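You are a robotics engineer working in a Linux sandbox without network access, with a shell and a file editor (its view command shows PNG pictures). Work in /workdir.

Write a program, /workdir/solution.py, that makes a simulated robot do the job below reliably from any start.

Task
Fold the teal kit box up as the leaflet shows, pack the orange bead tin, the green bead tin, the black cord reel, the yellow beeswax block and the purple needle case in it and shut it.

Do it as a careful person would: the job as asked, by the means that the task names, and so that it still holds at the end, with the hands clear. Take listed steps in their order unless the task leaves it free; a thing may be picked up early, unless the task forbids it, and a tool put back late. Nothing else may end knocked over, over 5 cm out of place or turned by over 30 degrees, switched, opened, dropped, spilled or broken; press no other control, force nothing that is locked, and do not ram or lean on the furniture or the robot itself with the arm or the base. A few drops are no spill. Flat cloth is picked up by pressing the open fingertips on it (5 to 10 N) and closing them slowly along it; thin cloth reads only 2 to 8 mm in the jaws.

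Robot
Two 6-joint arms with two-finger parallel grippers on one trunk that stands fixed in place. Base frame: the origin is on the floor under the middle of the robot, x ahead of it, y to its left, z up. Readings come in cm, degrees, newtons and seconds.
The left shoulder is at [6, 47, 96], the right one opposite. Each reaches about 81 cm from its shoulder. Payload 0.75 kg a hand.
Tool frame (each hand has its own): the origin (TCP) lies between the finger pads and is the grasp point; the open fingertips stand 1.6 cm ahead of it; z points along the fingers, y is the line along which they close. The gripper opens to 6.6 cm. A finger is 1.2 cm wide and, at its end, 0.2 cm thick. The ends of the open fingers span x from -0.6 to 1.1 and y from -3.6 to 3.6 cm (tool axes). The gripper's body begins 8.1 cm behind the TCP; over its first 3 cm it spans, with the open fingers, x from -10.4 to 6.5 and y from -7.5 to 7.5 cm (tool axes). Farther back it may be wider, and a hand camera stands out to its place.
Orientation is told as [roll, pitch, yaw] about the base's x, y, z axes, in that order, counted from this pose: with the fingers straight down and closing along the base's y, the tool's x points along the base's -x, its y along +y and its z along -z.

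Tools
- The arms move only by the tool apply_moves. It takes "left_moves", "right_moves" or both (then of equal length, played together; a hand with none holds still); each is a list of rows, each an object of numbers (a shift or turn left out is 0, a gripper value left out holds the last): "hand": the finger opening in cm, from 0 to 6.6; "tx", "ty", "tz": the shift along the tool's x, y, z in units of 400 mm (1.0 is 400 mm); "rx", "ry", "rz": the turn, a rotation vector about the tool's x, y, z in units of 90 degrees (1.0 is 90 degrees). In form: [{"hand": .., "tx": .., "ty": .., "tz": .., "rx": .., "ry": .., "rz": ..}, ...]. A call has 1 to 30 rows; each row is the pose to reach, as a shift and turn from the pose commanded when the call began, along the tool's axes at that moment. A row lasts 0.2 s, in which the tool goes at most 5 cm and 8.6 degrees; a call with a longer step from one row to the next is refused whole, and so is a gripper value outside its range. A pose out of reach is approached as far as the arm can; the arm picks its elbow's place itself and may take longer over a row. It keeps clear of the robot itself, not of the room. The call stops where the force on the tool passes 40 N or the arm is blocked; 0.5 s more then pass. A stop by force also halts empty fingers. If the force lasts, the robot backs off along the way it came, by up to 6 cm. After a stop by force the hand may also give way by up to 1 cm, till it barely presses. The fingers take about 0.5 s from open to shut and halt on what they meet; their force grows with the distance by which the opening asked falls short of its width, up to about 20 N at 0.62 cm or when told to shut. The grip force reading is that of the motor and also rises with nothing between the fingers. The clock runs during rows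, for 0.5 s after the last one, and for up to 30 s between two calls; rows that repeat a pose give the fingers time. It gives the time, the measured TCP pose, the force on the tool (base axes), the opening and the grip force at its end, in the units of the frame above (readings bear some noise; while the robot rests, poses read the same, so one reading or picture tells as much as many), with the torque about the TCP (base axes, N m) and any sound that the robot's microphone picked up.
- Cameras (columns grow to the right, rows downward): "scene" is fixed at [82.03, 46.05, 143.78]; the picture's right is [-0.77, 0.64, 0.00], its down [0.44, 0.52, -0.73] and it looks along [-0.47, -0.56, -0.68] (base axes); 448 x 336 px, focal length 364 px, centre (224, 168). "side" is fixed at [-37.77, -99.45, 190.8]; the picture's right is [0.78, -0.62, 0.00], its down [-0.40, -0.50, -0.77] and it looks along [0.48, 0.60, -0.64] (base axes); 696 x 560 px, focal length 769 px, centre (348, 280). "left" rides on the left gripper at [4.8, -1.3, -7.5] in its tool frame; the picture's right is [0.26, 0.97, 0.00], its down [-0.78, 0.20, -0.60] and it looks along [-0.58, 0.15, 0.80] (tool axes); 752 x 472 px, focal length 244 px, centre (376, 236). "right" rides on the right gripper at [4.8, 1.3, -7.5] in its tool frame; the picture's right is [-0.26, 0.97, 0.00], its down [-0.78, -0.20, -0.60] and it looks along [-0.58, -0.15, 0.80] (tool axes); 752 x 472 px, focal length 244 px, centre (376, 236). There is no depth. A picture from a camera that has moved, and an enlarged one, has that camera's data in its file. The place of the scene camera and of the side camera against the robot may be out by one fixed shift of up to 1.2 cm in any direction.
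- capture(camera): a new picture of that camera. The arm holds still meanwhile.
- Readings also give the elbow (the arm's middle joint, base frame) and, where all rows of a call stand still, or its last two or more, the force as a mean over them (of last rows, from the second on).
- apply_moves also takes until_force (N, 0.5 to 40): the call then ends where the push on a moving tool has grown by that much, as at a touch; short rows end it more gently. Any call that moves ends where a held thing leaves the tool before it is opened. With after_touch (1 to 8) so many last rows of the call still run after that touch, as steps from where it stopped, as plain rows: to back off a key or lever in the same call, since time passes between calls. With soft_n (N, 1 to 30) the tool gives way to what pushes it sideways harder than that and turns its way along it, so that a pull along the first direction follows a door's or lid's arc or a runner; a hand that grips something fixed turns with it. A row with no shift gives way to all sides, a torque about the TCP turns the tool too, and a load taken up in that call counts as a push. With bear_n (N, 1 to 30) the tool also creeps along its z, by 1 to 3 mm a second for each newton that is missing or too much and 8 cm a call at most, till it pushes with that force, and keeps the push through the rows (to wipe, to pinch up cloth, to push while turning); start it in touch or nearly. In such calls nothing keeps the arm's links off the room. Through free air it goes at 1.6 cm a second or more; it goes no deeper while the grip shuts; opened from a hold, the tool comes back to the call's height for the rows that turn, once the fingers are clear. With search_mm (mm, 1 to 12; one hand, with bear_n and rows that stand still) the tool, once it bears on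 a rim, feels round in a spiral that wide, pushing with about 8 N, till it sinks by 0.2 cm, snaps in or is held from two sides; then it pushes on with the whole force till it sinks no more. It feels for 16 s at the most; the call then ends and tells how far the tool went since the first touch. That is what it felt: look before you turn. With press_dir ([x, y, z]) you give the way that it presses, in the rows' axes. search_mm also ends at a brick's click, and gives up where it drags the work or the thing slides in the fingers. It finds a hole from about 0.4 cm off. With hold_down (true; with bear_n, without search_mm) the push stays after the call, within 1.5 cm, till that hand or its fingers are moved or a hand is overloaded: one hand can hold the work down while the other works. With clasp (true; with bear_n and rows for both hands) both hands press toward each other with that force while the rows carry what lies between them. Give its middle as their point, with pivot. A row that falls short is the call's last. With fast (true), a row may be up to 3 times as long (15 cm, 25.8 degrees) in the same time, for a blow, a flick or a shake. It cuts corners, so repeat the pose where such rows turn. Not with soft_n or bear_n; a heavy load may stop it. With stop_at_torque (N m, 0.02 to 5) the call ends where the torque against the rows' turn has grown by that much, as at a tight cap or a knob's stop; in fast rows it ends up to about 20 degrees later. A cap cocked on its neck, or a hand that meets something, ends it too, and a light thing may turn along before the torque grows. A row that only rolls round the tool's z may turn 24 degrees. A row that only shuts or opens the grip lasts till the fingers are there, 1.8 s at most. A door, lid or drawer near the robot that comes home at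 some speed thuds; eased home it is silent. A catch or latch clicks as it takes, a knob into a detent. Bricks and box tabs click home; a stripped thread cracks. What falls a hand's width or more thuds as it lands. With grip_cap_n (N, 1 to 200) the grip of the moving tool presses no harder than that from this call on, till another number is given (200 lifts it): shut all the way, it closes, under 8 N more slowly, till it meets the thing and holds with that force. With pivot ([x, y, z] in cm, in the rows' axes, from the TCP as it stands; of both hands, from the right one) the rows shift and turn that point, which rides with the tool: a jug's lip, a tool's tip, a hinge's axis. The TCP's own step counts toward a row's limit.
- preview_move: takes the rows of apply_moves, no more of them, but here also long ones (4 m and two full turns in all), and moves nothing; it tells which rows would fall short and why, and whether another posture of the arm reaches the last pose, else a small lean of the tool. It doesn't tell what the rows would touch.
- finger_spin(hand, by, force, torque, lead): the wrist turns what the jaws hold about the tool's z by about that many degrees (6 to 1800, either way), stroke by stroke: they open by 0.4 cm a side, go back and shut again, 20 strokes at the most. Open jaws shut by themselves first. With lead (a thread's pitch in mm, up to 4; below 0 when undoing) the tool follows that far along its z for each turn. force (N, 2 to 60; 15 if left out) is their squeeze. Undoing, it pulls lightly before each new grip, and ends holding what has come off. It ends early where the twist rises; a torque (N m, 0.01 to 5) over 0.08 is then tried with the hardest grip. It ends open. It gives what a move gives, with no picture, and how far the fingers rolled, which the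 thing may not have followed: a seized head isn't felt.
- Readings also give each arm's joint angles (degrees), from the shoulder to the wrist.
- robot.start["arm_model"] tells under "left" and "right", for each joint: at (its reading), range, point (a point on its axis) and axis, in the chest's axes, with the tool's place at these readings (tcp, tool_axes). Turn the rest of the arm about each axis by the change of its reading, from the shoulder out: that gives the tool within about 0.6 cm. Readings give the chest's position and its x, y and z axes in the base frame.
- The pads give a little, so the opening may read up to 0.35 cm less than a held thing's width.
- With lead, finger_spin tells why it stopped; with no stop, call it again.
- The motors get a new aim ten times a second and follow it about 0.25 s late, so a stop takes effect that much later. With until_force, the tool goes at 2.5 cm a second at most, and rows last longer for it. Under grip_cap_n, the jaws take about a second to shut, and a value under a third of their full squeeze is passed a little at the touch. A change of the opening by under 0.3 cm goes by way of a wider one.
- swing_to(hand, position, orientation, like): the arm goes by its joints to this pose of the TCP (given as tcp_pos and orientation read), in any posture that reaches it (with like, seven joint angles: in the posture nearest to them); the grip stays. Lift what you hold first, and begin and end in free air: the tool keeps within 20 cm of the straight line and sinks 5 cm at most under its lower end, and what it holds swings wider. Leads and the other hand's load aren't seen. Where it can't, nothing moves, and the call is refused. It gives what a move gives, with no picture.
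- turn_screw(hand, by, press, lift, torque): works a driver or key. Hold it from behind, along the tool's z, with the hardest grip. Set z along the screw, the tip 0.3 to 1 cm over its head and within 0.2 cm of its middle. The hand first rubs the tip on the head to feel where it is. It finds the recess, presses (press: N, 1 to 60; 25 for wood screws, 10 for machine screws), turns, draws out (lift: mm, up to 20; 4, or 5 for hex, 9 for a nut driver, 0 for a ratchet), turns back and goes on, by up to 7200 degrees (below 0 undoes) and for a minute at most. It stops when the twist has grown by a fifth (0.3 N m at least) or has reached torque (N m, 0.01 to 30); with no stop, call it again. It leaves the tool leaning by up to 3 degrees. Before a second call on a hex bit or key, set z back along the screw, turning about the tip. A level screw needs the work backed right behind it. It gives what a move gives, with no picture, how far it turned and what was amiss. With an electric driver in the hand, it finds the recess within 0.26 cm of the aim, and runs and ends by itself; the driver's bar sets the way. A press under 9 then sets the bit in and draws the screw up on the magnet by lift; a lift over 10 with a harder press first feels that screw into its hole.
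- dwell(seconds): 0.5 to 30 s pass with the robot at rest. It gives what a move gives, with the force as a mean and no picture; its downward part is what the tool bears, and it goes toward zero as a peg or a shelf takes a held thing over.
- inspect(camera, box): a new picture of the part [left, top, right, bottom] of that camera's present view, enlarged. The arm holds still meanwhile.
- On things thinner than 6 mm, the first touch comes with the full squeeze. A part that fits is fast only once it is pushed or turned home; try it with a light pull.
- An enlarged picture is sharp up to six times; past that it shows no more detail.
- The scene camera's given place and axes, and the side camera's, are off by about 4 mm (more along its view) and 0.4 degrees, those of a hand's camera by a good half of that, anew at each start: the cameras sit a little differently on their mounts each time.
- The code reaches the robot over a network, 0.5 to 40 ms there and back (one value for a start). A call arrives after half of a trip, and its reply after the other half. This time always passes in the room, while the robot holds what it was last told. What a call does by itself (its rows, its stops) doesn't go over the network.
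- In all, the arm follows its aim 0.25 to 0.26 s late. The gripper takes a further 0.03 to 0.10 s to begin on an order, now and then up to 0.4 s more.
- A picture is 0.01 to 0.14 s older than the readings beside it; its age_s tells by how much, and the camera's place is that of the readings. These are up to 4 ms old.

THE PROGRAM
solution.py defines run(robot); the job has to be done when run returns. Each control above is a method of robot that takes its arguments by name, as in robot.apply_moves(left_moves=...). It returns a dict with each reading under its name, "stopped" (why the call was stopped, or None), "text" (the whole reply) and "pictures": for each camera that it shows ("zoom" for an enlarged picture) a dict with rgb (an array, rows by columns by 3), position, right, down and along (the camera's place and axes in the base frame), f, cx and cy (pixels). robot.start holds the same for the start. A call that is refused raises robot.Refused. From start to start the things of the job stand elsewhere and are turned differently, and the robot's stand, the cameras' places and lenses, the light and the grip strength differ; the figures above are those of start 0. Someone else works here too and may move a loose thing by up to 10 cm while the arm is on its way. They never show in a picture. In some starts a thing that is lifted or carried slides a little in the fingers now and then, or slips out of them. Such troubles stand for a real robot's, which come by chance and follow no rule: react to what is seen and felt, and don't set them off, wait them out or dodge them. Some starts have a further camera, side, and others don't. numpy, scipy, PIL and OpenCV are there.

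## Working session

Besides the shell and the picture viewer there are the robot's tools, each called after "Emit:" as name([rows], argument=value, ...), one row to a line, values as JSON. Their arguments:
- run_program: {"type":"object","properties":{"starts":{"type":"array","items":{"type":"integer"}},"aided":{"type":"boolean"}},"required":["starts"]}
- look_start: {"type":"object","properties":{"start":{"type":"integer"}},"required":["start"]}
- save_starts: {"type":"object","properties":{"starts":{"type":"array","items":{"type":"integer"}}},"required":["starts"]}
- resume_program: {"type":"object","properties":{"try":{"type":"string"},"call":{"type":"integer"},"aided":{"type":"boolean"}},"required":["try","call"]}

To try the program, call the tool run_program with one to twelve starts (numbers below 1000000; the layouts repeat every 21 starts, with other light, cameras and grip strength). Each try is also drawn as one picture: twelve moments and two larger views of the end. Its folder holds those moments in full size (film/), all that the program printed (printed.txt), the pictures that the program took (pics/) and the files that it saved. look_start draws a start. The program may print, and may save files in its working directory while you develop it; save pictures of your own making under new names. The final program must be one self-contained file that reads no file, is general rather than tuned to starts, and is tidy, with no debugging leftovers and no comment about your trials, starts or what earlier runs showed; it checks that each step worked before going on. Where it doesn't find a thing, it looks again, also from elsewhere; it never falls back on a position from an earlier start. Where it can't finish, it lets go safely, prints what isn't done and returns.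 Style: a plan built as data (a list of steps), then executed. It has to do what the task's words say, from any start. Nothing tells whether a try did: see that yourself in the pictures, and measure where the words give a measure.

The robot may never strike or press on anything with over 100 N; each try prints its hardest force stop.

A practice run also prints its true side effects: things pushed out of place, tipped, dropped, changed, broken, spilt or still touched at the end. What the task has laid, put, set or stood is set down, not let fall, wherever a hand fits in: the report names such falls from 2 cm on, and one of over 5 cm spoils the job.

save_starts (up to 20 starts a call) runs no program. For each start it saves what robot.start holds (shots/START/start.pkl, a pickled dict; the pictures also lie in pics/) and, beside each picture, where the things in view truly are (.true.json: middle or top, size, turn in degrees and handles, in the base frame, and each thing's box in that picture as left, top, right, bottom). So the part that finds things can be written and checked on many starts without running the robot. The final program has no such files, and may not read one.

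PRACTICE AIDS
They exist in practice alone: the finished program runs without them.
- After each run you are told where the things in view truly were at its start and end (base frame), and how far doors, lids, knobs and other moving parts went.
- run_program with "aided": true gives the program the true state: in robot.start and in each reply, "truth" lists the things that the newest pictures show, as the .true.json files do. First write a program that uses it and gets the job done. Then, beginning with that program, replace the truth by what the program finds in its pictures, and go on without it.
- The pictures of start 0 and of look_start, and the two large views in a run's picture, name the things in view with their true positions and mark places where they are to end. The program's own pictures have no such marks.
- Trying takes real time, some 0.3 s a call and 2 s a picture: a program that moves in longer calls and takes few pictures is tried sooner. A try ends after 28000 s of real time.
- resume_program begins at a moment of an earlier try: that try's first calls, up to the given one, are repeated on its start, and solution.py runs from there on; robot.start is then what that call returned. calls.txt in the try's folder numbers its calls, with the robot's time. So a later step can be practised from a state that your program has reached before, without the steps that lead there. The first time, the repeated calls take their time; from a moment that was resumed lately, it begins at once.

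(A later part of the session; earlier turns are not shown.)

```bash
cd /workdir && cat dev/prim.py dev/p2.py
```

```text
zA=lambda phi:.28+.2*np.sin(np.radians(max(phi,0)))
LASTT={}
def frame(b):
    LASTT.update(truth(b.last)); return boxframe(LASTT)
def now(b,name):
    LASTT.update(truth(b.last)); return LASTT[name]['now']
def goto(b,h,w):
    p,R,tv=w[:3]; b.jump(h,p-R@tv,R)
    if hasattr(b,'F'): b.F[h]=np.zeros(3)
def drag(b,h,at,c1,yaw1,press=7):
    c,B=frame(b); B1=rv([0,0,yaw1]); c1=np.array([*c1,74.]); P=c+B@[*at,0]; P1=c1+B1@[*at,0]; turn=B1@B.T
    cands=[B@toolR(-UP,[np.cos(a),np.sin(a),0]) for a in np.arange(4)*np.pi/2]
    R=min(cands,key=lambda R:max(abs(ik(h,P+UP*2,R)[5]),abs(ik(h,P1+UP*2,turn@R)[5])))
    tv=np.array([0,0,TIP]); goto(b,h,(P+UP*8,R,tv))
    b.drive(h,[(P+UP*1.5,R,tv,None,5),(P+UP*.5,R,tv,None,None),(P+UP*.28,R,tv,-UP*press,None),(P1+UP*.28,turn@R,tv,-UP*press,None)],hold=1,step=2)
    b.drive(h,[(P1+UP*.4,turn@R,tv,None,None),(P1+UP*9,turn@R,tv,None,None)]); b.cap(h); print('drag',c1,yaw1,angs(b.last))
def ratchet(b,H,L,name,a=-1.2,press=8,top=22,goal=35,t0=-3):
    h=H.h; w=min(6.6,L-a+.45)
    goto(b,h,H.A(a,8,t0,w)); b.cap(h)
    b.drive(h,[H.A(a,1.5,t0,w,g=w),H.A(a,.5,t0,w),H.A(a,.28,t0,w,press)],hold=1); out=[]
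    wc=w-.6
    for k in range(6):
        b.drive(h,[H.A(a,.28,t0,wc,press,0)],hold=2,grip_cap_n=9); w1=H.w()
        out.append('[%.0f F%.0f w%.2f'%(now(b,name),b.last[h+'_contact_force'][2],w1))
        if k==0: w0=w1
        if now(b,name)>goal: break
        b.drive(h,[H.A(a,zA(f),f,w1,press,w1-.36) for f in np.arange(t0,top+1,2.5)],grip_cap_n=200)
        out.append('%.0f g%.0f w%.2f]'%(now(b,name),b.last[h+'_gripper_force'],H.w()))
        wo=min(6.6,w1+.5)
        b.drive(h,[H.A(a,zA(top),top,wo,press,wo)]*2+[H.A(a,.28,t0,wo,press)],ang=7)
        wc=min(w1,L*np.cos(np.radians(now(b,name)))-a)
    print(name,*out)
    b.drive(h,[H.A(a,.28,0,w1+.6,press,w1+.6),H.A(a,.5,0,w1+.6),H.A(a,6,0,w1+.6)],grip_cap_n=200); H.st('up')
def held(H,th,s,w,g=None,f=0):
    t=np.radians(th); return (H.P(s*np.cos(t),.14+s*np.sin(t)),H.R(th-90),np.array([0,0,TIP]),-UP*f,g)
def upright(b,H,name,th0=70,over=106,s=1.5):
    h=H.h
    b.drive(h,[held(H,th0,6.5,5.6,5.6),held(H,th0,s,5.6)],hold=1); H.st('around')
    b.drive(h,[held(H,th0,s,0,0)],hold=2); H.st('grip')
    b.drive(h,[held(H,over,s,0)],hold=1,ang=4); H.st('over')
    b.drive(h,[held(H,over,s,0,3.0),held(H,92,s,0),held(H,92,7,0)]); H.st('up')
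def fold(b,h,O,u,L,name,**k):
    c,B=frame(b); H=Hinge(b,h,c+B@O,B@u); ratchet(b,H,L,name,**k)
    c,B=frame(b); H.O=c+B@O
    if now(b,name)>25: upright(b,H,name)
import re
VERB=[]
def blockpts(xs,ys,zs): return [(x,y,z) for x in xs for y in ys for z in zs]
BODY=np.array(blockpts((-2.7,1.9),(-7.6,0,7.6),(-7.1,-9.9))+blockpts((4,6.6),(-3.3,3.3),(-6.8,-9.3))+blockpts((-11.9,-8),(-2.7,2.7),(-9.2,-13.6))+blockpts((-4.3,2.5),(-3,3),(-14,-18,-23)))
QLO=np.radians([-170,-100,5,-172,-102,-172]); QHI=np.radians([170,67,175,172,123,172])
def margin(h,poses):
    m=9.; q0=None; why=''
    for P,R,tv,*_ in poses:
        p=P-R@tv; q=ik(h,p,R,q0)
        if q is None: return -99,'reach'
        if q0 is not None and abs(q-q0).max()>2.5: return -50,'wrap'
        q0=q; X=p+BODY@R.T
        c={'joint':np.degrees(min((q-QLO).min(),(QHI-q).min()))/5,'reach':59-np.linalg.norm(p-R[:,2]*HAND-shoulder(h)),'platform':np.maximum(X[:,0]-20.5,X[:,2]-83.5).min(),'leaflet':np.maximum(65+(X[:,2]-74)*.3-X[:,0],X[:,1]-22).min(),'mat':np.maximum(np.maximum(38-X[:,0],37-X[:,1]),X[:,2]-83).min()}
        k=min(c,key=c.get)
        if c[k]<m: m,why=c[k],k
    return m,why
def flip(H,fn):
    out=[]
    for s in (1,-1): H.s=s; out.append((*margin(H.h,fn()),s))
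    m,why,H.s=max(out); print('flip',[(round(a,1),w) for a,w,_ in out])
    if m<0: raise RuntimeError('no room')
def resync(b,h): b.cmd[h]=b.pose(h); b.qd[h]=b.qm(h); b.des[h]=b.true(h); b.dir[h]*=0; b.F[h]=np.zeros(3)
def bear(b,h,wps,n,hold=0,chunk=10,goon=False,**k):
    out=[(P-R@tv,R,g) for P,R,tv,_,g in wps]; out+=[out[-1]]*hold
    while out:
        p0,Ra=b.des[h]; pc,Rc=b.cmd[h]; off=pc-p0; D=Rc@Ra.T
        ps,out=out[:chunk],out[chunk:]
        rows=b.rows(h,[(p+off,D@R,g) for p,R,g in ps])
        r=b.note(b.r.apply_moves(**{h+'_moves':rows},bear_n=n,press_dir=f1(Rc.T@-UP,3),hold_down=True,**k),'bear')
        b.cmd[h]=(ps[-1][0]+off,D@ps[-1][1]); b.des[h]=ps[-1][:2]
        if VERB: VERB[0]()
        if r['stopped']:
            print('STOPPED',r['stopped'][:70]); resync(b,h); m=re.search(r'row (\d+)',r['stopped'])
            if not(goon and m and 'held' in r['stopped']): break
            i=int(m[1])-1; b.des[h]=ps[max(0,i-1)][:2]; out=ps[max(i,1):]+out
    return r
def rel(b,h,wps,**k):
    p0,Ra=b.des[h]; pc,Rc=b.cmd[h]; off=pc-p0; D=Rc@Ra.T
    r=b.play(h,[(P-R@tv+off,D@R,g) for P,R,tv,_,g in wps],**k); P,R,tv=wps[-1][:3]; b.des[h]=(P-R@tv,R)
    if r['stopped']: resync(b,h)
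    return r
def edge(L,th): t=np.radians(th); return np.array([L*np.cos(t)+.14*np.sin(t),.14+L*np.sin(t)-.14*np.cos(t)])
def tips(H):
    b,h=H.b,H.h; p,R=b.true(h); w=H.w(); M=np.array([H.u,UP])
    return M@(p+R@[0,H.s*w/2,TIP]-H.O),M@(p+R@[0,-H.s*w/2,TIP]-H.O)
def grip(H): return H.b.last[H.h+'_gripper_force']
def logged(b,H,names,f):
    log=[]; VERB[:]=[lambda:log.append('%s(w%.2f g%.0f)'%('/'.join('%.0f'%now(b,n) for n in names),H.w(),grip(H)))]
    r=f(); VERB[:]=[]; print(names[0],*log); return r
def leave(b,h,wide=6.6,up=8,slow=False):
    p,R=b.des[h]; w=b.last[h+'_gripper_width']; z=np.zeros(3)
    rel(b,h,[(p+UP*t*2,R,z,0,w+(wide-w)*t) for t in(.25,.5,.75,1)]+[(p+UP*(2+(up-2)*t),R,z,0,wide) for t in(.33,.67,1)])
def crack(b,h,O,u,L,names,tops=(17,30),N=26,G=15,Y=.3,w=6.3,dwell=0,over=0):
    c,B=frame(b); H=Hinge(b,h,c+B@O,B@u); t0=-4.5; L=edge(L,sum(now(b,n) for n in names))[0]; x=L+.5
    flip(H,lambda:[H.A(x-w,z,t,w) for z in(0,8) for t in (-4,15,max(tops))])
    goto(b,h,H.Bf(x+over,8,t0,w)); b.drive(h,[H.Bf(x+over,5,t0,w,g=w),H.Bf(x,1.,t0,w)]); b.drive(h,[H.Bf(x,.15,t0,w)],hold=1,step=.4)
    bear(b,h,[H.Bf(x,0,t0,w)],2,hold=2)
    for k in range(4):
        d=tips(H)[1][0]-(L-.1)
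        if d<.1: break
        d=min(d+.7,1.4) if k==0 else .5
        bear(b,h,[H.Bf(x-d*t,0,t0,w) for t in(.3,.6,1)],2,hold=2); x-=d
    f=-2.3; a=x-w; H.st('slid')
    bear(b,h,[H.Bf(x,0,t,w) for t in (-3.7,-3,-2.6)]+[H.A(a,.3,f,w)],10,hold=1)
    bear(b,h,[H.A(a,.3,f,w)],N,hold=3)
    for n,top in enumerate(tops):
        order=H.w()-(G/33 if n==0 else .62)
        for k in range(4):
            bear(b,h,[H.A(a,.3,f,w,g=order)],N,hold=2); H.st('tight')
            if grip(H)>G-4: break
            order-=max(.31,(G-grip(H))/33); f+=.3
        w=H.w()
        r=logged(b,H,names,lambda:bear(b,h,[H.A(a,zA(t),t,w-.6*(max(t,0)/32)**2) for t in np.arange(f+1.5,top+.1,1.5)],N,hold=1,chunk=7))
        if n+1==len(tops) or r['stopped']: break
        f=-1.8; wo=min(6.6,w+.3); bear(b,h,[H.A(a,zA(t),t,wo,g=wo) for t in np.linspace(top,f,int(top/5)+2)],N,hold=1,goon=True); H.st('back')
    if dwell: b.note(b.r.dwell(seconds=dwell),'dwell'); H.st('dwelt')
    leave(b,h); H.st('up')
def roll(b,h,O,u,L,names,top=140,dwell=0,th0=48):
    c,B=frame(b); H=Hinge(b,h,c+B@O,B@u); e=edge(L,sum(now(b,n) for n in names)); f=th0-90; w=3.4
    zb=max(.35,e[1]-1.9); x=e[0]-(e[1]-zb)/np.tan(np.radians(th0-5))-.2
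    flip(H,lambda:[H.Bf(x+3,6,f,w),H.Bf(e[0]+1,0,f,w)]+[held(H,t,2.5,0) for t in(48,70,90,115,top)])
    goto(b,h,H.Bf(x+3,6,f,w)); b.drive(h,[H.Bf(e[0]+1.2,1.2+zb,f,w,g=w)]); b.drive(h,[H.Bf(e[0]+.6,zb,f,w),H.Bf(x,zb,f,w)],hold=1,step=.4); H.st('scoop')
    s=max(2.2,min(L-1.1,x+.1)); b.drive(h,[H.Bf(x,zb,f,w,g=0)],hold=2); H.st('grip')
    if H.w()>.1:
        b.drive(h,[held(H,th0,s,0),held(H,top,s,0)],hold=1,ang=6); H.st('over')
        if dwell: b.note(b.r.dwell(seconds=dwell),'dwell')
        b.drive(h,[held(H,88,s,0),held(H,88,s,0,3),held(H,88,9,0)],ang=7); H.st('free')
    else: b.drive(h,[H.Bf(x+3,6,f,w,g=w)])
def carry(b,h,sx,c1,yaw1):
    c,B=frame(b); H=Hinge(b,h,c+B@[sx*8.65,0,0],B@[sx,0,0]); B1=rv([0,0,yaw1]); H1=Hinge(b,h,np.array([*c1,74.])+B1@[sx*8.65,0,0],B1@[sx,0,0])
    H.s=H1.s=min((1,-1),key=lambda s:max(abs(ik(h,K.O+UP*4,toolR(-UP,-K.u*s))[5]) for K in (H,H1)))
    goto(b,h,held(H,90,9,0)); b.drive(h,[held(H,84,7,0,4),held(H,84,2.8,0)],hold=1); b.drive(h,[held(H,84,2.8,0,0)],hold=2); H.st('grip')
    b.drive(h,[held(H,90,3,0),held(H1,90,3,0)],hold=2,ang=7); b.drive(h,[held(H1,88,2.8,0,3),held(H1,88,2.8,0),held(H1,88,9,0)]); H1.st('carried'); b.cap(h)
def ear(b,h,sx,sy,N=14,A=(2.0,-3.0),dwell=0):
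    name=('left' if sx<0 else 'right')+(' front' if sy<0 else ' back')+' ear'
    c,B=frame(b); O=c+B@[sx*8.65,sy*6.1,0]; I=B@[-sx,0,0]; Fw=B@[0,sy,0]; A=np.array(A); PA=O+I*A[0]+Fw*A[1]
    path=np.array([(-2.1,2.1),(-1.1,2.75),(.3,3.2),(1.9,2.9),(3.2,1.3),(3.6,-.6),(3.2,-1.9),A+(.55,.3)])
    t=np.r_[0,np.cumsum(np.linalg.norm(np.diff(path,axis=0),axis=1))]; tt=np.linspace(0,t[-1],200); Bs=np.c_[np.interp(tt,t,path[:,0]),np.interp(tt,t,path[:,1])]-A
    ws=np.minimum(6.6,np.linalg.norm(Bs,axis=1)); an=np.unwrap(np.arctan2(Bs[:,1],Bs[:,0])); keep=[0]
    lean=np.interp(range(200),[0,50,170,199],[-18,-18,12,12]); phi=np.interp(range(200),[0,120,199],[9,10,3])
    for i in range(200):
        if np.hypot(np.degrees(an[i]-an[keep[-1]]),lean[i]-lean[keep[-1]])>5 or abs(ws[i]-ws[keep[-1]])>.45 or i==199: keep.append(i)
    def pose(i,s,z=.3,g=None):
        u=I*np.cos(an[i])+Fw*np.sin(an[i]); lat=I*np.sin(an[i])-Fw*np.cos(an[i])
        R=rv(np.cross(u,UP)*phi[i])@rv(np.cross(UP,lat)*lean[i])@toolR(-UP,-u*s); return (PA+UP*(z+.6*abs(np.sin(np.radians(lean[i])))),R,np.array([0,s*ws[i]/2,TIP]),None,g)
    def cost(s):
        q=np.array([ik(h,PA+UP*2,pose(i,s)[1])[5] for i in keep]); return np.abs(np.unwrap(q)).max()
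    H=Hinge(b,h,O,I); flip(H,lambda:[pose(i,H.s) for i in keep]); s=H.s
    goto(b,h,pose(0,s,8)); b.drive(h,[pose(0,s,6,6.6),pose(0,s,1.5),pose(0,s)],hold=1); bear(b,h,[pose(0,s)],N,hold=3); H.st('down')
    g=6.6; rows=[]
    for i in keep[1:]:
        if abs(ws[i]-g)>.3: g=ws[i]
        rows.append(pose(i,s,.3,g))
    logged(b,H,[name,name.split()[0]+' side'],lambda:bear(b,h,rows,N,hold=2,goon=True,chunk=6))
    if dwell: b.note(b.r.dwell(seconds=dwell),'dwell')
    back=[i for i in keep if ws[i]>3.6][-1]
    rel(b,h,[pose(i,s,.3+2.5*(k+1)/len(keep[keep.index(back):]),ws[i]) for k,i in enumerate(keep[keep.index(back):][::-1])]+[pose(back,s,z) for z in(4.5,7,9)]); H.st('up')

def run(robot):
    b=Bot2(robot,DQ9); b.F={h:np.zeros(3) for h in SIDE}; b.cap('side'); frame(b); b.cap('left')
    try: main(b,'left')
    finally: b.save()
def view(b,P=None,rad=15,cam='scene'):
    if cam not in b.r.start['pictures']: b.r.start['pictures'][cam]=b.cap(cam)['pictures'][cam]
    b.zoom(cam,frame(b)[0] if P is None else P,rad)

def lever(b,h,O,u,a,path,names,N=18,dwell=0,f0=-3):
    """A pinned at a; path: (tilt, opening) pairs"""
    c,B=frame(b); H=Hinge(b,h,c+B@O,B@u); w=6.6
    flip(H,lambda:[H.A(a,9,f0,w),H.A(a,0,f0,w)]+[H.A(a,.3,*p) for p in path])
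    goto(b,h,H.A(a,10,f0,w)); b.drive(h,[H.A(a,1.5,f0,w,g=w)]); b.drive(h,[H.A(a,.5,f0,w)],hold=1,step=.5); bear(b,h,[H.A(a,.3,f0,w)],N,hold=3); H.st('down')
    rows=[]; g=w; p0=np.array([f0,w])
    for p in path:
        n=int(max(abs(p[0]-p0[0])/2.5,abs(p[1]-p0[1])/.16,1))
        for t in np.arange(1,n+1)/n:
            f,o=p0+(p-p0)*t
            if abs(o-g)>.305: g=o
            rows.append(H.A(a,zA(f),f,o,g=g))
        p0=np.array(p)
    logged(b,H,names,lambda:bear(b,h,rows,N,hold=1,chunk=4,goon=True)); H.st('end')
    if dwell: b.note(b.r.dwell(seconds=dwell),'dwell')
    f=path[-1][0]; bear(b,h,[H.A(a,zA(t),t,o,g=o) for t,o in zip(np.linspace(f,f*.4,6),np.linspace(g+.4,6.6,6))],N,goon=True)
    leave(b,h,up=10); H.st('up')
def outer(chain,th):
    """outer corner of the free edge, and the last panel's direction"""
    p=np.array([0,.14]); t=0
    for L,share in chain: t+=np.radians(th*share); d=np.array([np.cos(t),np.sin(t)]); p=p+L*d
    return p+.14*np.array([d[1],-d[0]]),d
def strokepath(chain,a,rest,goal,cap=40,squeeze=.25,inset=1.2):
    A=np.array([a,.35]); E,_=outer(chain,rest); f=-2.; v=E-A; d0=v@[np.sin(np.radians(2)),1]; out=[]
    for th in np.arange(rest,goal+1,2.):
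        E,d=outer(chain,th); v=E-A
        if th<cap+85:
            f=min(cap,np.degrees(np.arctan2(v[1],v[0])-np.arcsin(min(1,d0/np.linalg.norm(v))))) if f<cap else cap
            t=np.radians(f); w=v@[np.cos(t),np.sin(t)]-.087*(v@[-np.sin(t),np.cos(t)])
        else:
            v=E-d*inset-A; f=np.clip(np.degrees(np.arctan2(v[1],v[0])),5,cap); t=np.radians(f); n=np.array([d[1],-d[0]]); w=((E-A)@n)/(n@[np.cos(t),np.sin(t)])
        out.append((f,max(0,w-squeeze)))
    return out
def stroke(b,h,O,u,chain,names,goal,amax=9,N=22,dwell=0,cap=40,rest=None,**k):
    if rest is None: rest=sum(now(b,n) for n in names)-2
    a=max(outer(chain,rest)[0][0]-6.35,-amax); path=strokepath(chain,a,rest,goal,cap,**k)
    c,B=frame(b); H=Hinge(b,h,c+B@O,B@u); w=6.6; f0=-2
    flip(H,lambda:[H.A(a,9,f0,w),H.A(a,0,f0,w)]+[H.A(a,.3,*p) for p in path[::4]])
    goto(b,h,H.A(a,10,f0,w)); b.drive(h,[H.A(a,1.5,f0,w,g=w)]); b.drive(h,[H.A(a,.5,f0,w)],hold=1,step=.5); bear(b,h,[H.A(a,.3,f0,w)],N,hold=4); H.st('down a=%.1f'%a)
    g=w; rows=[]; p0=(f0,w)
    for f,o in path:
        n=int(np.ceil(max(abs(f-p0[0])/2.5,abs(o-p0[1])/.2,.1)))
        for t in np.arange(1,n+1)/n:
            ff,oo=p0[0]+(f-p0[0])*t,p0[1]+(o-p0[1])*t
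            if g-oo>.15: g=max(0,min(g-.31,oo))
            rows.append(H.A(a,zA(ff),ff,oo+.2,g=g))
        p0=(f,o)
    logged(b,H,names,lambda:bear(b,h,rows,N,hold=2,chunk=6,goon=True)); H.st('end')
    if dwell: b.note(b.r.dwell(seconds=dwell),'dwell')
    o=np.linspace(g+.5,6.6,int((6.6-g)/.5)+3); bear(b,h,[H.A(a,zA(t),t,x,g=min(x,6.6)) for t,x in zip(np.linspace(f,min(f,12),len(o)),o)],N,goon=True,chunk=30)
    leave(b,h,up=10); H.st('up')
TOP=[(.65,.7),(4.15,.3)]
def strokepath(chain,a,rest,goal,cap=42,squeeze=.25,inset=1.2):
    A=np.array([a,.35]); E,_=outer(chain,rest); v=E-A; d0=v@[np.sin(np.radians(2)),1]; out=[]
    for th in np.arange(rest,goal+1,2.):
        E,d=outer(chain,th); v=E-A; f=np.degrees(np.arctan2(v[1],v[0])-np.arcsin(min(1,d0/np.linalg.norm(v))))
        f=min(cap,max(f,np.interp(th,[rest,115],[-2,cap])))
        if th>115: f=np.clip(np.degrees(np.arctan2(*(v-d*inset)[::-1])),5,cap)
        t=np.radians(f); e=np.array([np.cos(t),np.sin(t)]); n=np.array([d[1],-d[0]]); w=v@e-.087*(v@[-e[1],e[0]])
        if th>f+70: w=max(w,(v@n)/(n@e))
        out.append((f,max(0,w-squeeze)))
    return out
def pinch(b,h,O,u,chain,names,top=140,dwell=0,th0=None,deep=2.2):
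    rest=sum(now(b,n) for n in names); c,B=frame(b); H=Hinge(b,h,c+B@O,B@u); e,_=outer(chain,rest)
    th0=th0 or min(90,max(68,rest+35)); f=th0-90; w=4.; t0=np.radians(th0)
    zb=max(.3,e[1]-deep*np.sin(t0)); d=(e[1]-zb)/np.sin(t0); x=e[0]-(e[1]-zb)/np.tan(t0-np.radians(5))-.2
    def at(th,lag,g=None):
        E,_=outer(chain,th-lag); t=np.radians(th); P=E-d*np.array([np.cos(t),np.sin(t)])+[0,.2]
        return H.Bf(P[0],P[1],th-90,.3+d*np.tan(np.radians(lag)),g=g)
    flip(H,lambda:[H.Bf(x+2,8,f,w),H.Bf(e[0]+1,0,f,w)]+[at(t,0) for t in np.linspace(th0,top,5)])
    goto(b,h,H.Bf(e[0]+2,e[1]+6,f,w)); b.drive(h,[H.Bf(e[0]+1,1.2+zb,f,w,g=w)]); b.drive(h,[H.Bf(e[0]+.6,zb,f,w),H.Bf(x,zb,f,w)],hold=1,step=.4); H.st('scoop d=%.1f'%d)
    wc=.3+d*np.tan(np.radians(th0-rest)); b.drive(h,[H.Bf(x,zb,f,(w+wc)/2,g=(w+wc)/2),H.Bf(x,zb,f,wc,g=wc),H.Bf(x,zb+.2,f,wc,g=0)],hold=1); H.st('grip')
    lag=lambda:min(th0-rest,np.degrees(np.arctan(max(0,H.w()-.3)/d)))
    for th in np.linspace(th0,top,4):
        if H.w()<.1: break
        b.drive(h,[at(th,lag()*.7)],ang=6); H.st('%.0f'%th)
    if dwell: b.note(b.r.dwell(seconds=dwell),'dwell')
    end=max(th0,.58*top); t=np.radians(end); p=at(end,0); b.drive(h,[p,at(end,0,3.5),(p[0]+(H.u*np.cos(t)+UP*np.sin(t))*5+UP*2,*p[1:])],ang=7); H.st('free')
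def defl(b,h,P,R,tv,F):
    q=ik(h,P-R@tv,R,b.qd[h]); _,_,O,Z=chain(h,q); tau=np.array([Z[j]@np.cross(P-O[j],F) for j in range(6)])/100
    return fk(h,q-b.dq[h]-sag(h,q)+tau/KJ)
def defl2(b,h,P,R,tv,F,F1):
    p,Q=defl(b,h,P,R,tv,F); p1,Q1=defl(b,h,P,R,tv,F1)
    return p+UP*((p1+Q1@tv)[2]-(p+Q@tv)[2]),Q
def bear(b,h,wps,n,hold=0,chunk=10,goon=False,pull=np.zeros(3),**k):
    out=list(wps)+[wps[-1]]*hold; F1=-UP*n+pull
    while out:
        p0,Ra=b.des[h]; pc,Rc=b.cmd[h]; tv0=getattr(b,'tv',out[0][2]); F0=b.F[h]
        pd,Rd=defl2(b,h,p0+Ra@tv0,Ra,tv0,F0,F1); off=pc-pd; D=Rc@Rd.T
        ps,out=out[:chunk],out[chunk:]; qs=[]
        for i,(P,R,tv,_,g) in enumerate(ps):
            F=F0+(F1-F0)*min(1,(i+1)/min(3,len(ps))); p,Rq=defl2(b,h,P,R,tv,F,F1); qs.append((p+off,D@Rq,g))
        opt=dict(bear_n=n,press_dir=f1(Rc.T@-UP,3),hold_down=True) if n else {}
        r=b.note(b.r.apply_moves(**{h+'_moves':b.rows(h,qs)},**opt,**k),'bear')
        b.cmd[h]=qs[-1][:2]; b.des[h]=(P-R@tv,R); b.tv=tv; b.F[h]=F1; b.qd[h]=ik(h,*b.des[h],b.qd[h])
        if VERB: VERB[0]()
        if r['stopped']:
            print('STOPPED',r['stopped'][:70]); resync(b,h); m=re.search(r'row (\d+)',r['stopped'])
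            if not(goon and m and 'held' in r['stopped']): break
            i=int(m[1])-1; P,R,tv=ps[max(0,i-1)][:3]; b.des[h]=(P-R@tv,R); out=ps[max(i,1):]+out
    return r
def leave(b,h,wide=6.6,up=8,slow=False):
    p,R=b.des[h]; w=b.last[h+'_gripper_width']; tv=b.tv; p=p+R@tv
    bear(b,h,[(p+UP*t*2,R,tv,0,w+(wide-w)*t) for t in(.25,.5,.75,1)]+[(p+UP*(2+(up-2)*t),R,tv,0,wide) for t in(.33,.67,1)],0)
def stroke(b,h,O,u,chain,names,goal,amax=9,N=22,dwell=0,cap=40,rest=None,over=0,pull=3,**k):
    if rest is None: rest=sum(now(b,n) for n in names)-2
    a=max(outer(chain,rest)[0][0]-6.35,-amax); path=strokepath(chain,a,rest,goal,cap,**k)
    c,B=frame(b); H=Hinge(b,h,c+B@O,B@u); w=6.6; f0=-2; pull=-H.u*pull
    flip(H,lambda:[H.A(a,9,f0,w),H.A(a,0,f0,w)]+[H.A(a,.3,*p) for p in path[::4]])
    goto(b,h,H.A(a+over,10,f0,w)); b.drive(h,[H.A(a+over,5,f0,w,g=w),H.A(a,1.5,f0,w)]); b.drive(h,[H.A(a,.5,f0,w)],hold=1,step=.5); bear(b,h,[H.A(a,.3,f0,w)],N,hold=4); H.st('down a=%.1f'%a)
    g=w; log=[]; i=0
    while i<len(path):
        am=tips(H)[0][0]; real=strokepath(chain,am,rest,goal,cap,**k); rows=[]
        for j in range(i,min(len(path),i+5)):
            f=path[j][0]; o=np.interp(f,*np.array(real).T) if f<min(cap,real[-1][0])-.1 else real[j][1]
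            if g-o>.15: g=max(0,min(g-.31,o))
            rows.append(H.A(a,zA(f),f,o+.2,g=g))
        i+=5; r=bear(b,h,rows,N,goon=True,pull=pull); log.append('%s(a%.2f w%.2f/%.2f g%.0f)'%('/'.join('%.0f'%now(b,n) for n in names),tips(H)[0][0],H.w(),g,grip(H)))
    print(*log); H.st('end')
    if dwell: b.note(b.r.dwell(seconds=dwell),'dwell')
    o=np.linspace(g+.5,6.6,int((6.6-g)/.5)+4); bear(b,h,[H.A(a,zA(t),t,x,g=min(x,6.6)) for t,x in zip(np.linspace(f,min(f,12),len(o)),o)],N,goon=True,chunk=30)
    leave(b,h,up=10); H.st('up')
def wallpt(a1,a2,a3,r,off=.14):
    t=np.radians(np.cumsum([a1,a2,a3])); D=np.c_[np.cos(t),np.sin(t)]
    return np.array([0,.14])+np.array([4.3,.65,r])@D+off*np.array([D[2,1],-D[2,0]])
def rollover(b,h,top=140,r=2.7,F=8,drag=1.):
    c,B=frame(b); H=Hinge(b,h,c+B@[0,-6.4,0],B@[0,-1,0]); A0=np.array([now(b,n) for n in('front wall','wall top','inner wall')]); th=A0.sum()
    A1=A0+(top-th)*np.array([.35,.55,.1]); A2=A0+(174-th)*np.array([.42,.5,.08]); f=th-90; Z=np.array([0,0,TIP])
    mid=lambda A,r,g=None,F=0:(H.P(*wallpt(*A,r,0)),H.R(A.sum()-90),Z,-UP*F,g)
    flip(H,lambda:[mid(A0,9),mid(A0,r),mid(A1,r),H.A(0,1.5,0,1)])
    goto(b,h,mid(A0,9)); b.drive(h,[mid(A0,7,3.5),mid(A0,r)],hold=1); b.drive(h,[mid(A0,r,0)],hold=2); H.st('grip')
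    b.drive(h,[mid(A1,r,F=2)],hold=1); H.st('turned'); P=wallpt(*A1,r); P2=wallpt(*A2,r)-[drag*.6,0]; f=top-90
    b.drive(h,[H.Bf(*P,f,.6,4,.6),H.Bf(*P,f-4,1.4,5,1.4),H.Bf(*(P*.8+P2*.2),f-12,2.4,5,2.4),H.Bf(*(P*.6+P2*.4),f-22,2.8,6,2.8)]); H.st('opened')
    b.drive(h,[H.Bf(*P2,3,2.8,F)],hold=1); H.st('level')
    b.drive(h,[H.Bf(*P2,3,w,F,w) for w in(2.1,1.4,.7,0)],hold=1); H.st('shut')
    b.drive(h,[H.A(*P2,5,w,F,w) for w in np.arange(.6,4.9,.6)],hold=1); H.st('swapped')
    for a3,w in((20,4.2),(35,3.5),(50,2.9),(65,2.1),(80,1.3)):
        P=wallpt(90,90,a3,r)-[drag,0]; b.drive(h,[H.A(*P,0,w,F*np.cos(np.radians(a3))+2,w)],hold=1,step=.5); H.st('down%d'%a3)
    b.drive(h,[H.A(*(wallpt(90,90,90,r)-[drag,0]),0,.9,2,0)],hold=3); H.st('squeeze'); print(b.last['text'][-300:])
    b.drive(h,[H.A(*(wallpt(90,90,90,r)-[drag,0]),0,.9,0,4)],hold=1); b.drive(h,[H.A(-1.8,10,0,.9)]); H.st('up')
def rollover(b,h,top=143,r=2.3,F=8,drag=1.5):
    c,B=frame(b); H=Hinge(b,h,c+B@[0,-6.4,0],B@[0,-1,0]); A0=np.array([now(b,n) for n in('front wall','wall top','inner wall')]); th=A0.sum()
    A1=A0+(top-th)*np.array([.3,.6,.1]); A2=np.array([84,86,10]); Z=np.array([0,0,TIP])
    mid=lambda A,r,g=None,F=0:(H.P(*wallpt(*A,r,0)),H.R(A.sum()-90),Z,-UP*F,g)
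    flip(H,lambda:[mid(A0,9),mid(A0,r),mid(A1,r),H.A(0,1.5,0,1)])
    goto(b,h,mid(A0,9)); b.drive(h,[mid(A0,7,3.5),mid(A0,r)],hold=1); b.drive(h,[mid(A0,r,0)],hold=2); H.st('grip')
    b.drive(h,[mid(A1,r,F=2)],hold=1); H.st('turned'); P=wallpt(*A1,r); P2=wallpt(*A2,r)-[drag,0]; f=top-90
    L=lambda t:P+(P2-P)*[t,t*t]
    b.drive(h,[H.Bf(*L(.1),f,.6,3,.6),H.Bf(*L(.2),f-4,1.4,4,1.4),H.Bf(*L(.35),f-12,2.4,4,2.4),H.Bf(*L(.5),f-22,2.8,5,2.8)]); H.st('opened')
    b.drive(h,[H.Bf(*L(.75),10,2.8,6)]); H.st('more')
    b.drive(h,[H.Bf(*P2,-12,2.8,F)],hold=1); H.st('level')
    b.drive(h,[H.Bf(*P2,-12,w,F,w) for w in(2.1,1.4,.7,0)],hold=1); H.st('shut')
    b.drive(h,[H.A(*P2,30,0,F)]); H.st('rolled'); b.drive(h,[H.A(*P2,30,w,F,w) for w in np.arange(.4,5.3,.6)],hold=1); H.st('swapped')
    for a3,w in((20,4.6),(35,3.9),(50,3.1),(65,2.2),(80,1.3)):
        P=wallpt(90,90,a3,r)-[drag,0]; b.drive(h,[H.A(*P,10 if a3==20 else 0,w,F*np.cos(np.radians(a3))+1,w)],hold=1,step=.5); H.st('down%d'%a3)
    b.drive(h,[H.A(*(wallpt(90,90,90,r)-[drag,0]),0,.9,2,0)],hold=3); H.st('squeeze')
    b.drive(h,[H.A(*(wallpt(90,90,90,r)-[drag,0]),0,.9,0,4)],hold=1); b.drive(h,[H.A(-1.8,10,0,.9)]); H.st('up')
```

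```bash
cd /workdir && tail -15 runs/040_start9/calls.txt; ls runs/040_start9 runs/040_start9/pics | head -40; cat dev/e29.py; cat dev/feas.py; cat dev/maps.py; ls start0 start0/pics
```

```text
331 672.8 s apply_moves
332 672.9 s capture
333 672.9 s capture
334 674.4 s apply_moves
335 675.3 s apply_moves
336 676.3 s apply_moves
337 677.2 s apply_moves
338 678.2 s apply_moves
339 679.1 s apply_moves
340 680.1 s apply_moves
341 681.2 s apply_moves
342 683.2 s apply_moves
343 683.2 s capture
344 683.3 s capture
345 683.3 s inspect
runs/040_start9:
calls.txt
film
film.png
log.pkl
pics
printed.txt
solution.py

runs/040_start9/pics:
391_side.json
391_side.png
392_left.json
392_left.png
402_left.json
402_left.png
403_scene.json
403_scene.png
404_zoom.json
404_zoom.png
def main(b,h):
    c,B=frame(b); H=Hinge(b,h,c+B@[0,-6.4,0],B@[0,-1,0]); p,R=b.true(h); H.s=1 if R[:,1]@H.u<0 else -1
    H.st('start'); A,Bt=tips(H); b.tv=np.array([0,0,TIP]); Z=b.tv
    P=H.P(*((A+Bt)/2)); T=lambda f,dz:(P+UP*dz,H.R(f),Z,None,0)
    for f,dz in((-5,.5),(-10,.7),(-16,.8),(-8,.6),(0,.3),(8,.1),(0,.1)):
        bear(b,h,[T(f,dz)],0,hold=1); H.st('%d'%f)
    bear(b,h,[(*T(0,.3)[:4],4)],0,hold=2); leave(b,h,wide=4); H.st('up'); b.cap(h); view(b)
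import numpy as np
exec(open('dev/lib0.py').read()); exec(open('dev/kin.py').read())
UP=np.array([0,0,1.]); TIP=1.69
def blockpts(xs,ys,zs): return [(x,y,z) for x in xs for y in ys for z in zs]
BODY=np.array(blockpts((-2.7,1.9),(-7.6,7.6),(-7.1,-9.9))+blockpts((6.6,),(-3.3,3.3),(-6.8,-9.3))+blockpts((-11.9,),(-2.7,2.7),(-9.2,-13.6))+blockpts((-4.3,2.5),(-3,3),(-14,-23)))
def vik(h,p,R):
    w=p-R[...,2]*HAND-shoulder(h); r=np.hypot(w[...,0],w[...,1]); d=np.hypot(r,w[...,2]); L=np.linalg.norm(UPPER); off=np.arctan2(UPPER[0],UPPER[2])
    q0=np.arctan2(w[...,1],w[...,0]); ac=lambda v:np.arccos(np.clip(v,-1,1))
    q1=np.arctan2(r,w[...,2])-ac((L*L+d*d-FORE*FORE)/(2*L*d))-off; q2=np.pi-ac((L*L+FORE*FORE-d*d)/(2*L*FORE))+off
    C=Rot.from_euler('ZY',np.stack([q0,q1+q2-np.pi/2],-1).reshape(-1,2)).as_matrix().reshape(R.shape)
    M=np.swapaxes(C,-1,-2)@R@MT.T
    return np.stack([q0,q1,q2,np.arctan2(M[...,1,0],-M[...,2,0]),ac(M[...,0,0]),np.arctan2(M[...,0,1],M[...,0,2])],-1),d
def marg(h,C,Y,poses,ye=-26):
    p=np.array([a for a,_ in poses]); R=np.array([a for _,a in poses]); B=Rot.from_euler('z',Y[:,None],degrees=True).as_matrix()
    P=np.einsum('nij,kj->nki',B,p)+np.c_[C,np.full(len(C),74.)][:,None]; RR=np.einsum('nij,kjl->nkil',B,R)
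    q,d=vik(h,P,RR); q=np.degrees(np.unwrap(q,axis=1)); X=P[:,:,None]+np.einsum('nkij,mj->nkmi',RR,BODY)
    m=[(170-abs(q[...,5]))/5,(120-abs(q[...,3]))/5,(123-q[...,4])/5,(q[...,4]-18)/5,(67-q[...,1])/5,56.5-d,d-25,np.maximum(X[...,0]-21,X[...,2]-84).min(-1),np.maximum(65+(X[...,2]-74)*.3-X[...,0],X[...,1]-ye-48).min(-1),np.maximum(np.maximum(38-X[...,0],ye+62-X[...,1]),X[...,2]-83).min(-1)]
    return np.min([a.min(1) for a in m],0)
def hp(O,u,s,a,z,phi,lat):
    u=np.array(u,float); R=rv(np.cross(u,UP)*phi)@toolR(-UP,-u*s); return np.array(O)+u*a+UP*z-R@[0,s*lat,TIP],R
def panel(O,u,L,top=50):
    return [[[hp(O,u,s,L-5.8,z,f,3.15) for z,f in((8,0),(0,-4),(0,15),(0,32))] for s in(1,-1)],
            [[hp(O,u,s,a,z,f,l) for a,z,f,l in((L+2,6,-42,-1.7),(L,0,-42,-1.7),(1.5,2,-20,0),(0,8,0,0),(-1,2,25,0),(-1.5,1.5,top,0))] for s in(1,-1)]]
def earp(sx,sy):
    out=[]
    for s in(1,-1):
        I=np.array([-sx,0,0.]); Fw=np.array([0,sy,0.]); PA=np.array([sx*8.65,sy*6.1,0])+I*2-Fw*3; l=[]
        for an,lean,w in((129,-18,6.6),(105,-18,6.4),(75,-2,5),(40,12,2),(28,12,.6)):
            a=np.radians(an); u=I*np.cos(a)+Fw*np.sin(a); lat=I*np.sin(a)-Fw*np.cos(a); R=rv(np.cross(u,UP)*9)@rv(np.cross(UP,lat)*lean)@toolR(-UP,-u*s); l.append((PA-R@[0,s*w/2,TIP],R))
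        out.append(l)
    return [out]
OPS={'LS':panel([-8.65,0,0],[-1,0,0],4.35),'RS':panel([8.65,0,0],[1,0,0],4.35),'ears':sum([earp(a,b) for a in(1,-1) for b in(1,-1)],[]),
 'front':panel([0,-11,0],[0,-1,0],4.5)+[[[hp([0,-6.4,0],[0,-1,0],s,-2,0,f,3) for f in(-25,0,25,50)] for s in(1,-1)]],
 'LW':panel([-8.15,17.5,0],[-1,0,0],3.6),'RW':panel([8.15,17.5,0],[1,0,0],3.6),'flap':panel([0,22.55,0],[0,1,0],3.6)}
if __name__=='__main__':
    xs=np.arange(30,56,2.); ys=np.arange(4,44,2.); yw=np.arange(-180,180,15.)
    G=np.array(np.meshgrid(xs,ys,yw,indexing='ij')).reshape(3,-1).T
    for ye in(-26,-18,-10):
        M={k:np.min([np.max([marg('left',G[:,:2],G[:,2],v,ye) for v in op],0) for op in ops],0) for k,ops in OPS.items()}
        out=np.array([(0,-15.8),(8.3,-15.5),(13,-11),(13,11),(11.75,21),(6.6,26.15)]); out=np.r_[out,out*[-1,1]]
        W=np.einsum('nij,kj->nki',Rot.from_euler('z',G[:,2:],degrees=True).as_matrix()[:,:2,:2],out)+G[:,None,:2]
        free=(W[...,1]>ye+22).all(1)&(W[...,0]>12).all(1)&(G[:,0]>30)&(W[...,0]<65).all(1)&((W[...,1]<ye+62)|(W[...,0]<37)).all(1)
        print('ye',ye,'free',free.sum())
        for grp in(['LS','RS','ears'],['front'],['LW','RW','flap'],['LW'],['RW'],['flap'],['LS','RS','ears','front'],['front','LW','RW','flap'],list(OPS)):
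            m=np.min([M[k] for k in grp],0); ok=(m>0)&free; i=np.argsort(-np.where(free,m,-99))[:3]
            print(grp,ok.sum(),'yaws',sorted(set(G[ok,2].astype(int).tolist())),[(*G[j].astype(int).tolist(),round(float(m[j]),1)) for j in i])
import json,glob,pickle,numpy as np,cv2
half=[(0,-15.5),(8.15,-15.5),(8.45,-10.8),(8.85,-10.8),(8.95,-11.65),(11.85,-11.65),(12.85,-9.7),(12.85,9.25),(11.8,11.2),(8.25,10.85),(8.25,11.45),(9.4,11.9),(11.75,15.35),(11.75,20.65),(8.25,21.95),(7.75,22.7),(6.6,26.15),(0,26.15)]
poly=np.array(half+[(-x,y) for x,y in half[::-1]])
def things(n):
    T={}
    for f in glob.glob(f'shots/{n}/pics/*.true.json'):
        d=json.load(open(f)); 
        for t in (d if isinstance(d,list) else d['things']): T[t['name']]=t
    return T
if __name__=='__main__':
  S=3; W=330;H=240; out=np.full((H*5,W*4,3),255,np.uint8)
  for n in range(20):
    im=np.full((H,W,3),255,np.uint8); T=things(n)
    P=lambda p:(int((75-p[1])*S),int((82-p[0])*S))
    for x in (20,40,60): cv2.line(im,P((x,75)),P((x,-35)),(220,220,220))
    for y in (-20,0,20,40,60): cv2.line(im,P((2,y)),P((82,y)),(220,220,220))
    for k,t in T.items():
        if k=='teal kit box':
            a=np.radians(t['yaw']);R=np.array([[np.cos(a),-np.sin(a)],[np.sin(a),np.cos(a)]])
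            cv2.polylines(im,[np.array([P(R@p+t['centre'][:2]) for p in poly])],True,(128,128,0),1)
            cv2.polylines(im,[np.array([P(R@p+t['centre'][:2]) for p in np.array([(-8.65,-6.4),(8.65,-6.4),(8.65,6.4),(-8.65,6.4)])])],True,(128,128,0),1)
        elif not k.startswith('teal') and 'size' in t and 'centre' in t:
            a=np.radians(t.get('yaw',0));R=np.array([[np.cos(a),-np.sin(a)],[np.sin(a),np.cos(a)]]); s=np.array(t['size'][:2])/2
            col=(0,0,255) if any(w in k for w in('tin','reel','beeswax','needle case')) else (200,0,0)
            cv2.polylines(im,[np.array([P(R@(s*p)+t['centre'][:2]) for p in [(-1,-1),(1,-1),(1,1),(-1,1)]])],True,col,1)
    cv2.circle(im,P((6,47)),4,(0,0,0),-1); cv2.putText(im,str(n),(5,15),0,.5,(0,0,0)); cv2.rectangle(im,(0,0),(W-1,H-1),(0,0,0))
    out[n//4*H:n//4*H+H,n%4*W:n%4*W+W]=im
    print(n,T['teal kit box']['centre'][:2],T['teal kit box']['yaw'],[k for k in T if not k.startswith('teal') and not any(w in k for w in('bead tin','cord reel','beeswax','needle case'))])
  cv2.imwrite('pics/maps.png',out)
start0:
pics

start0/pics:
000_left.json
000_left.png
000_right.json
000_right.png
000_scene.json
000_scene.png
000_side.json
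000_side.png
```

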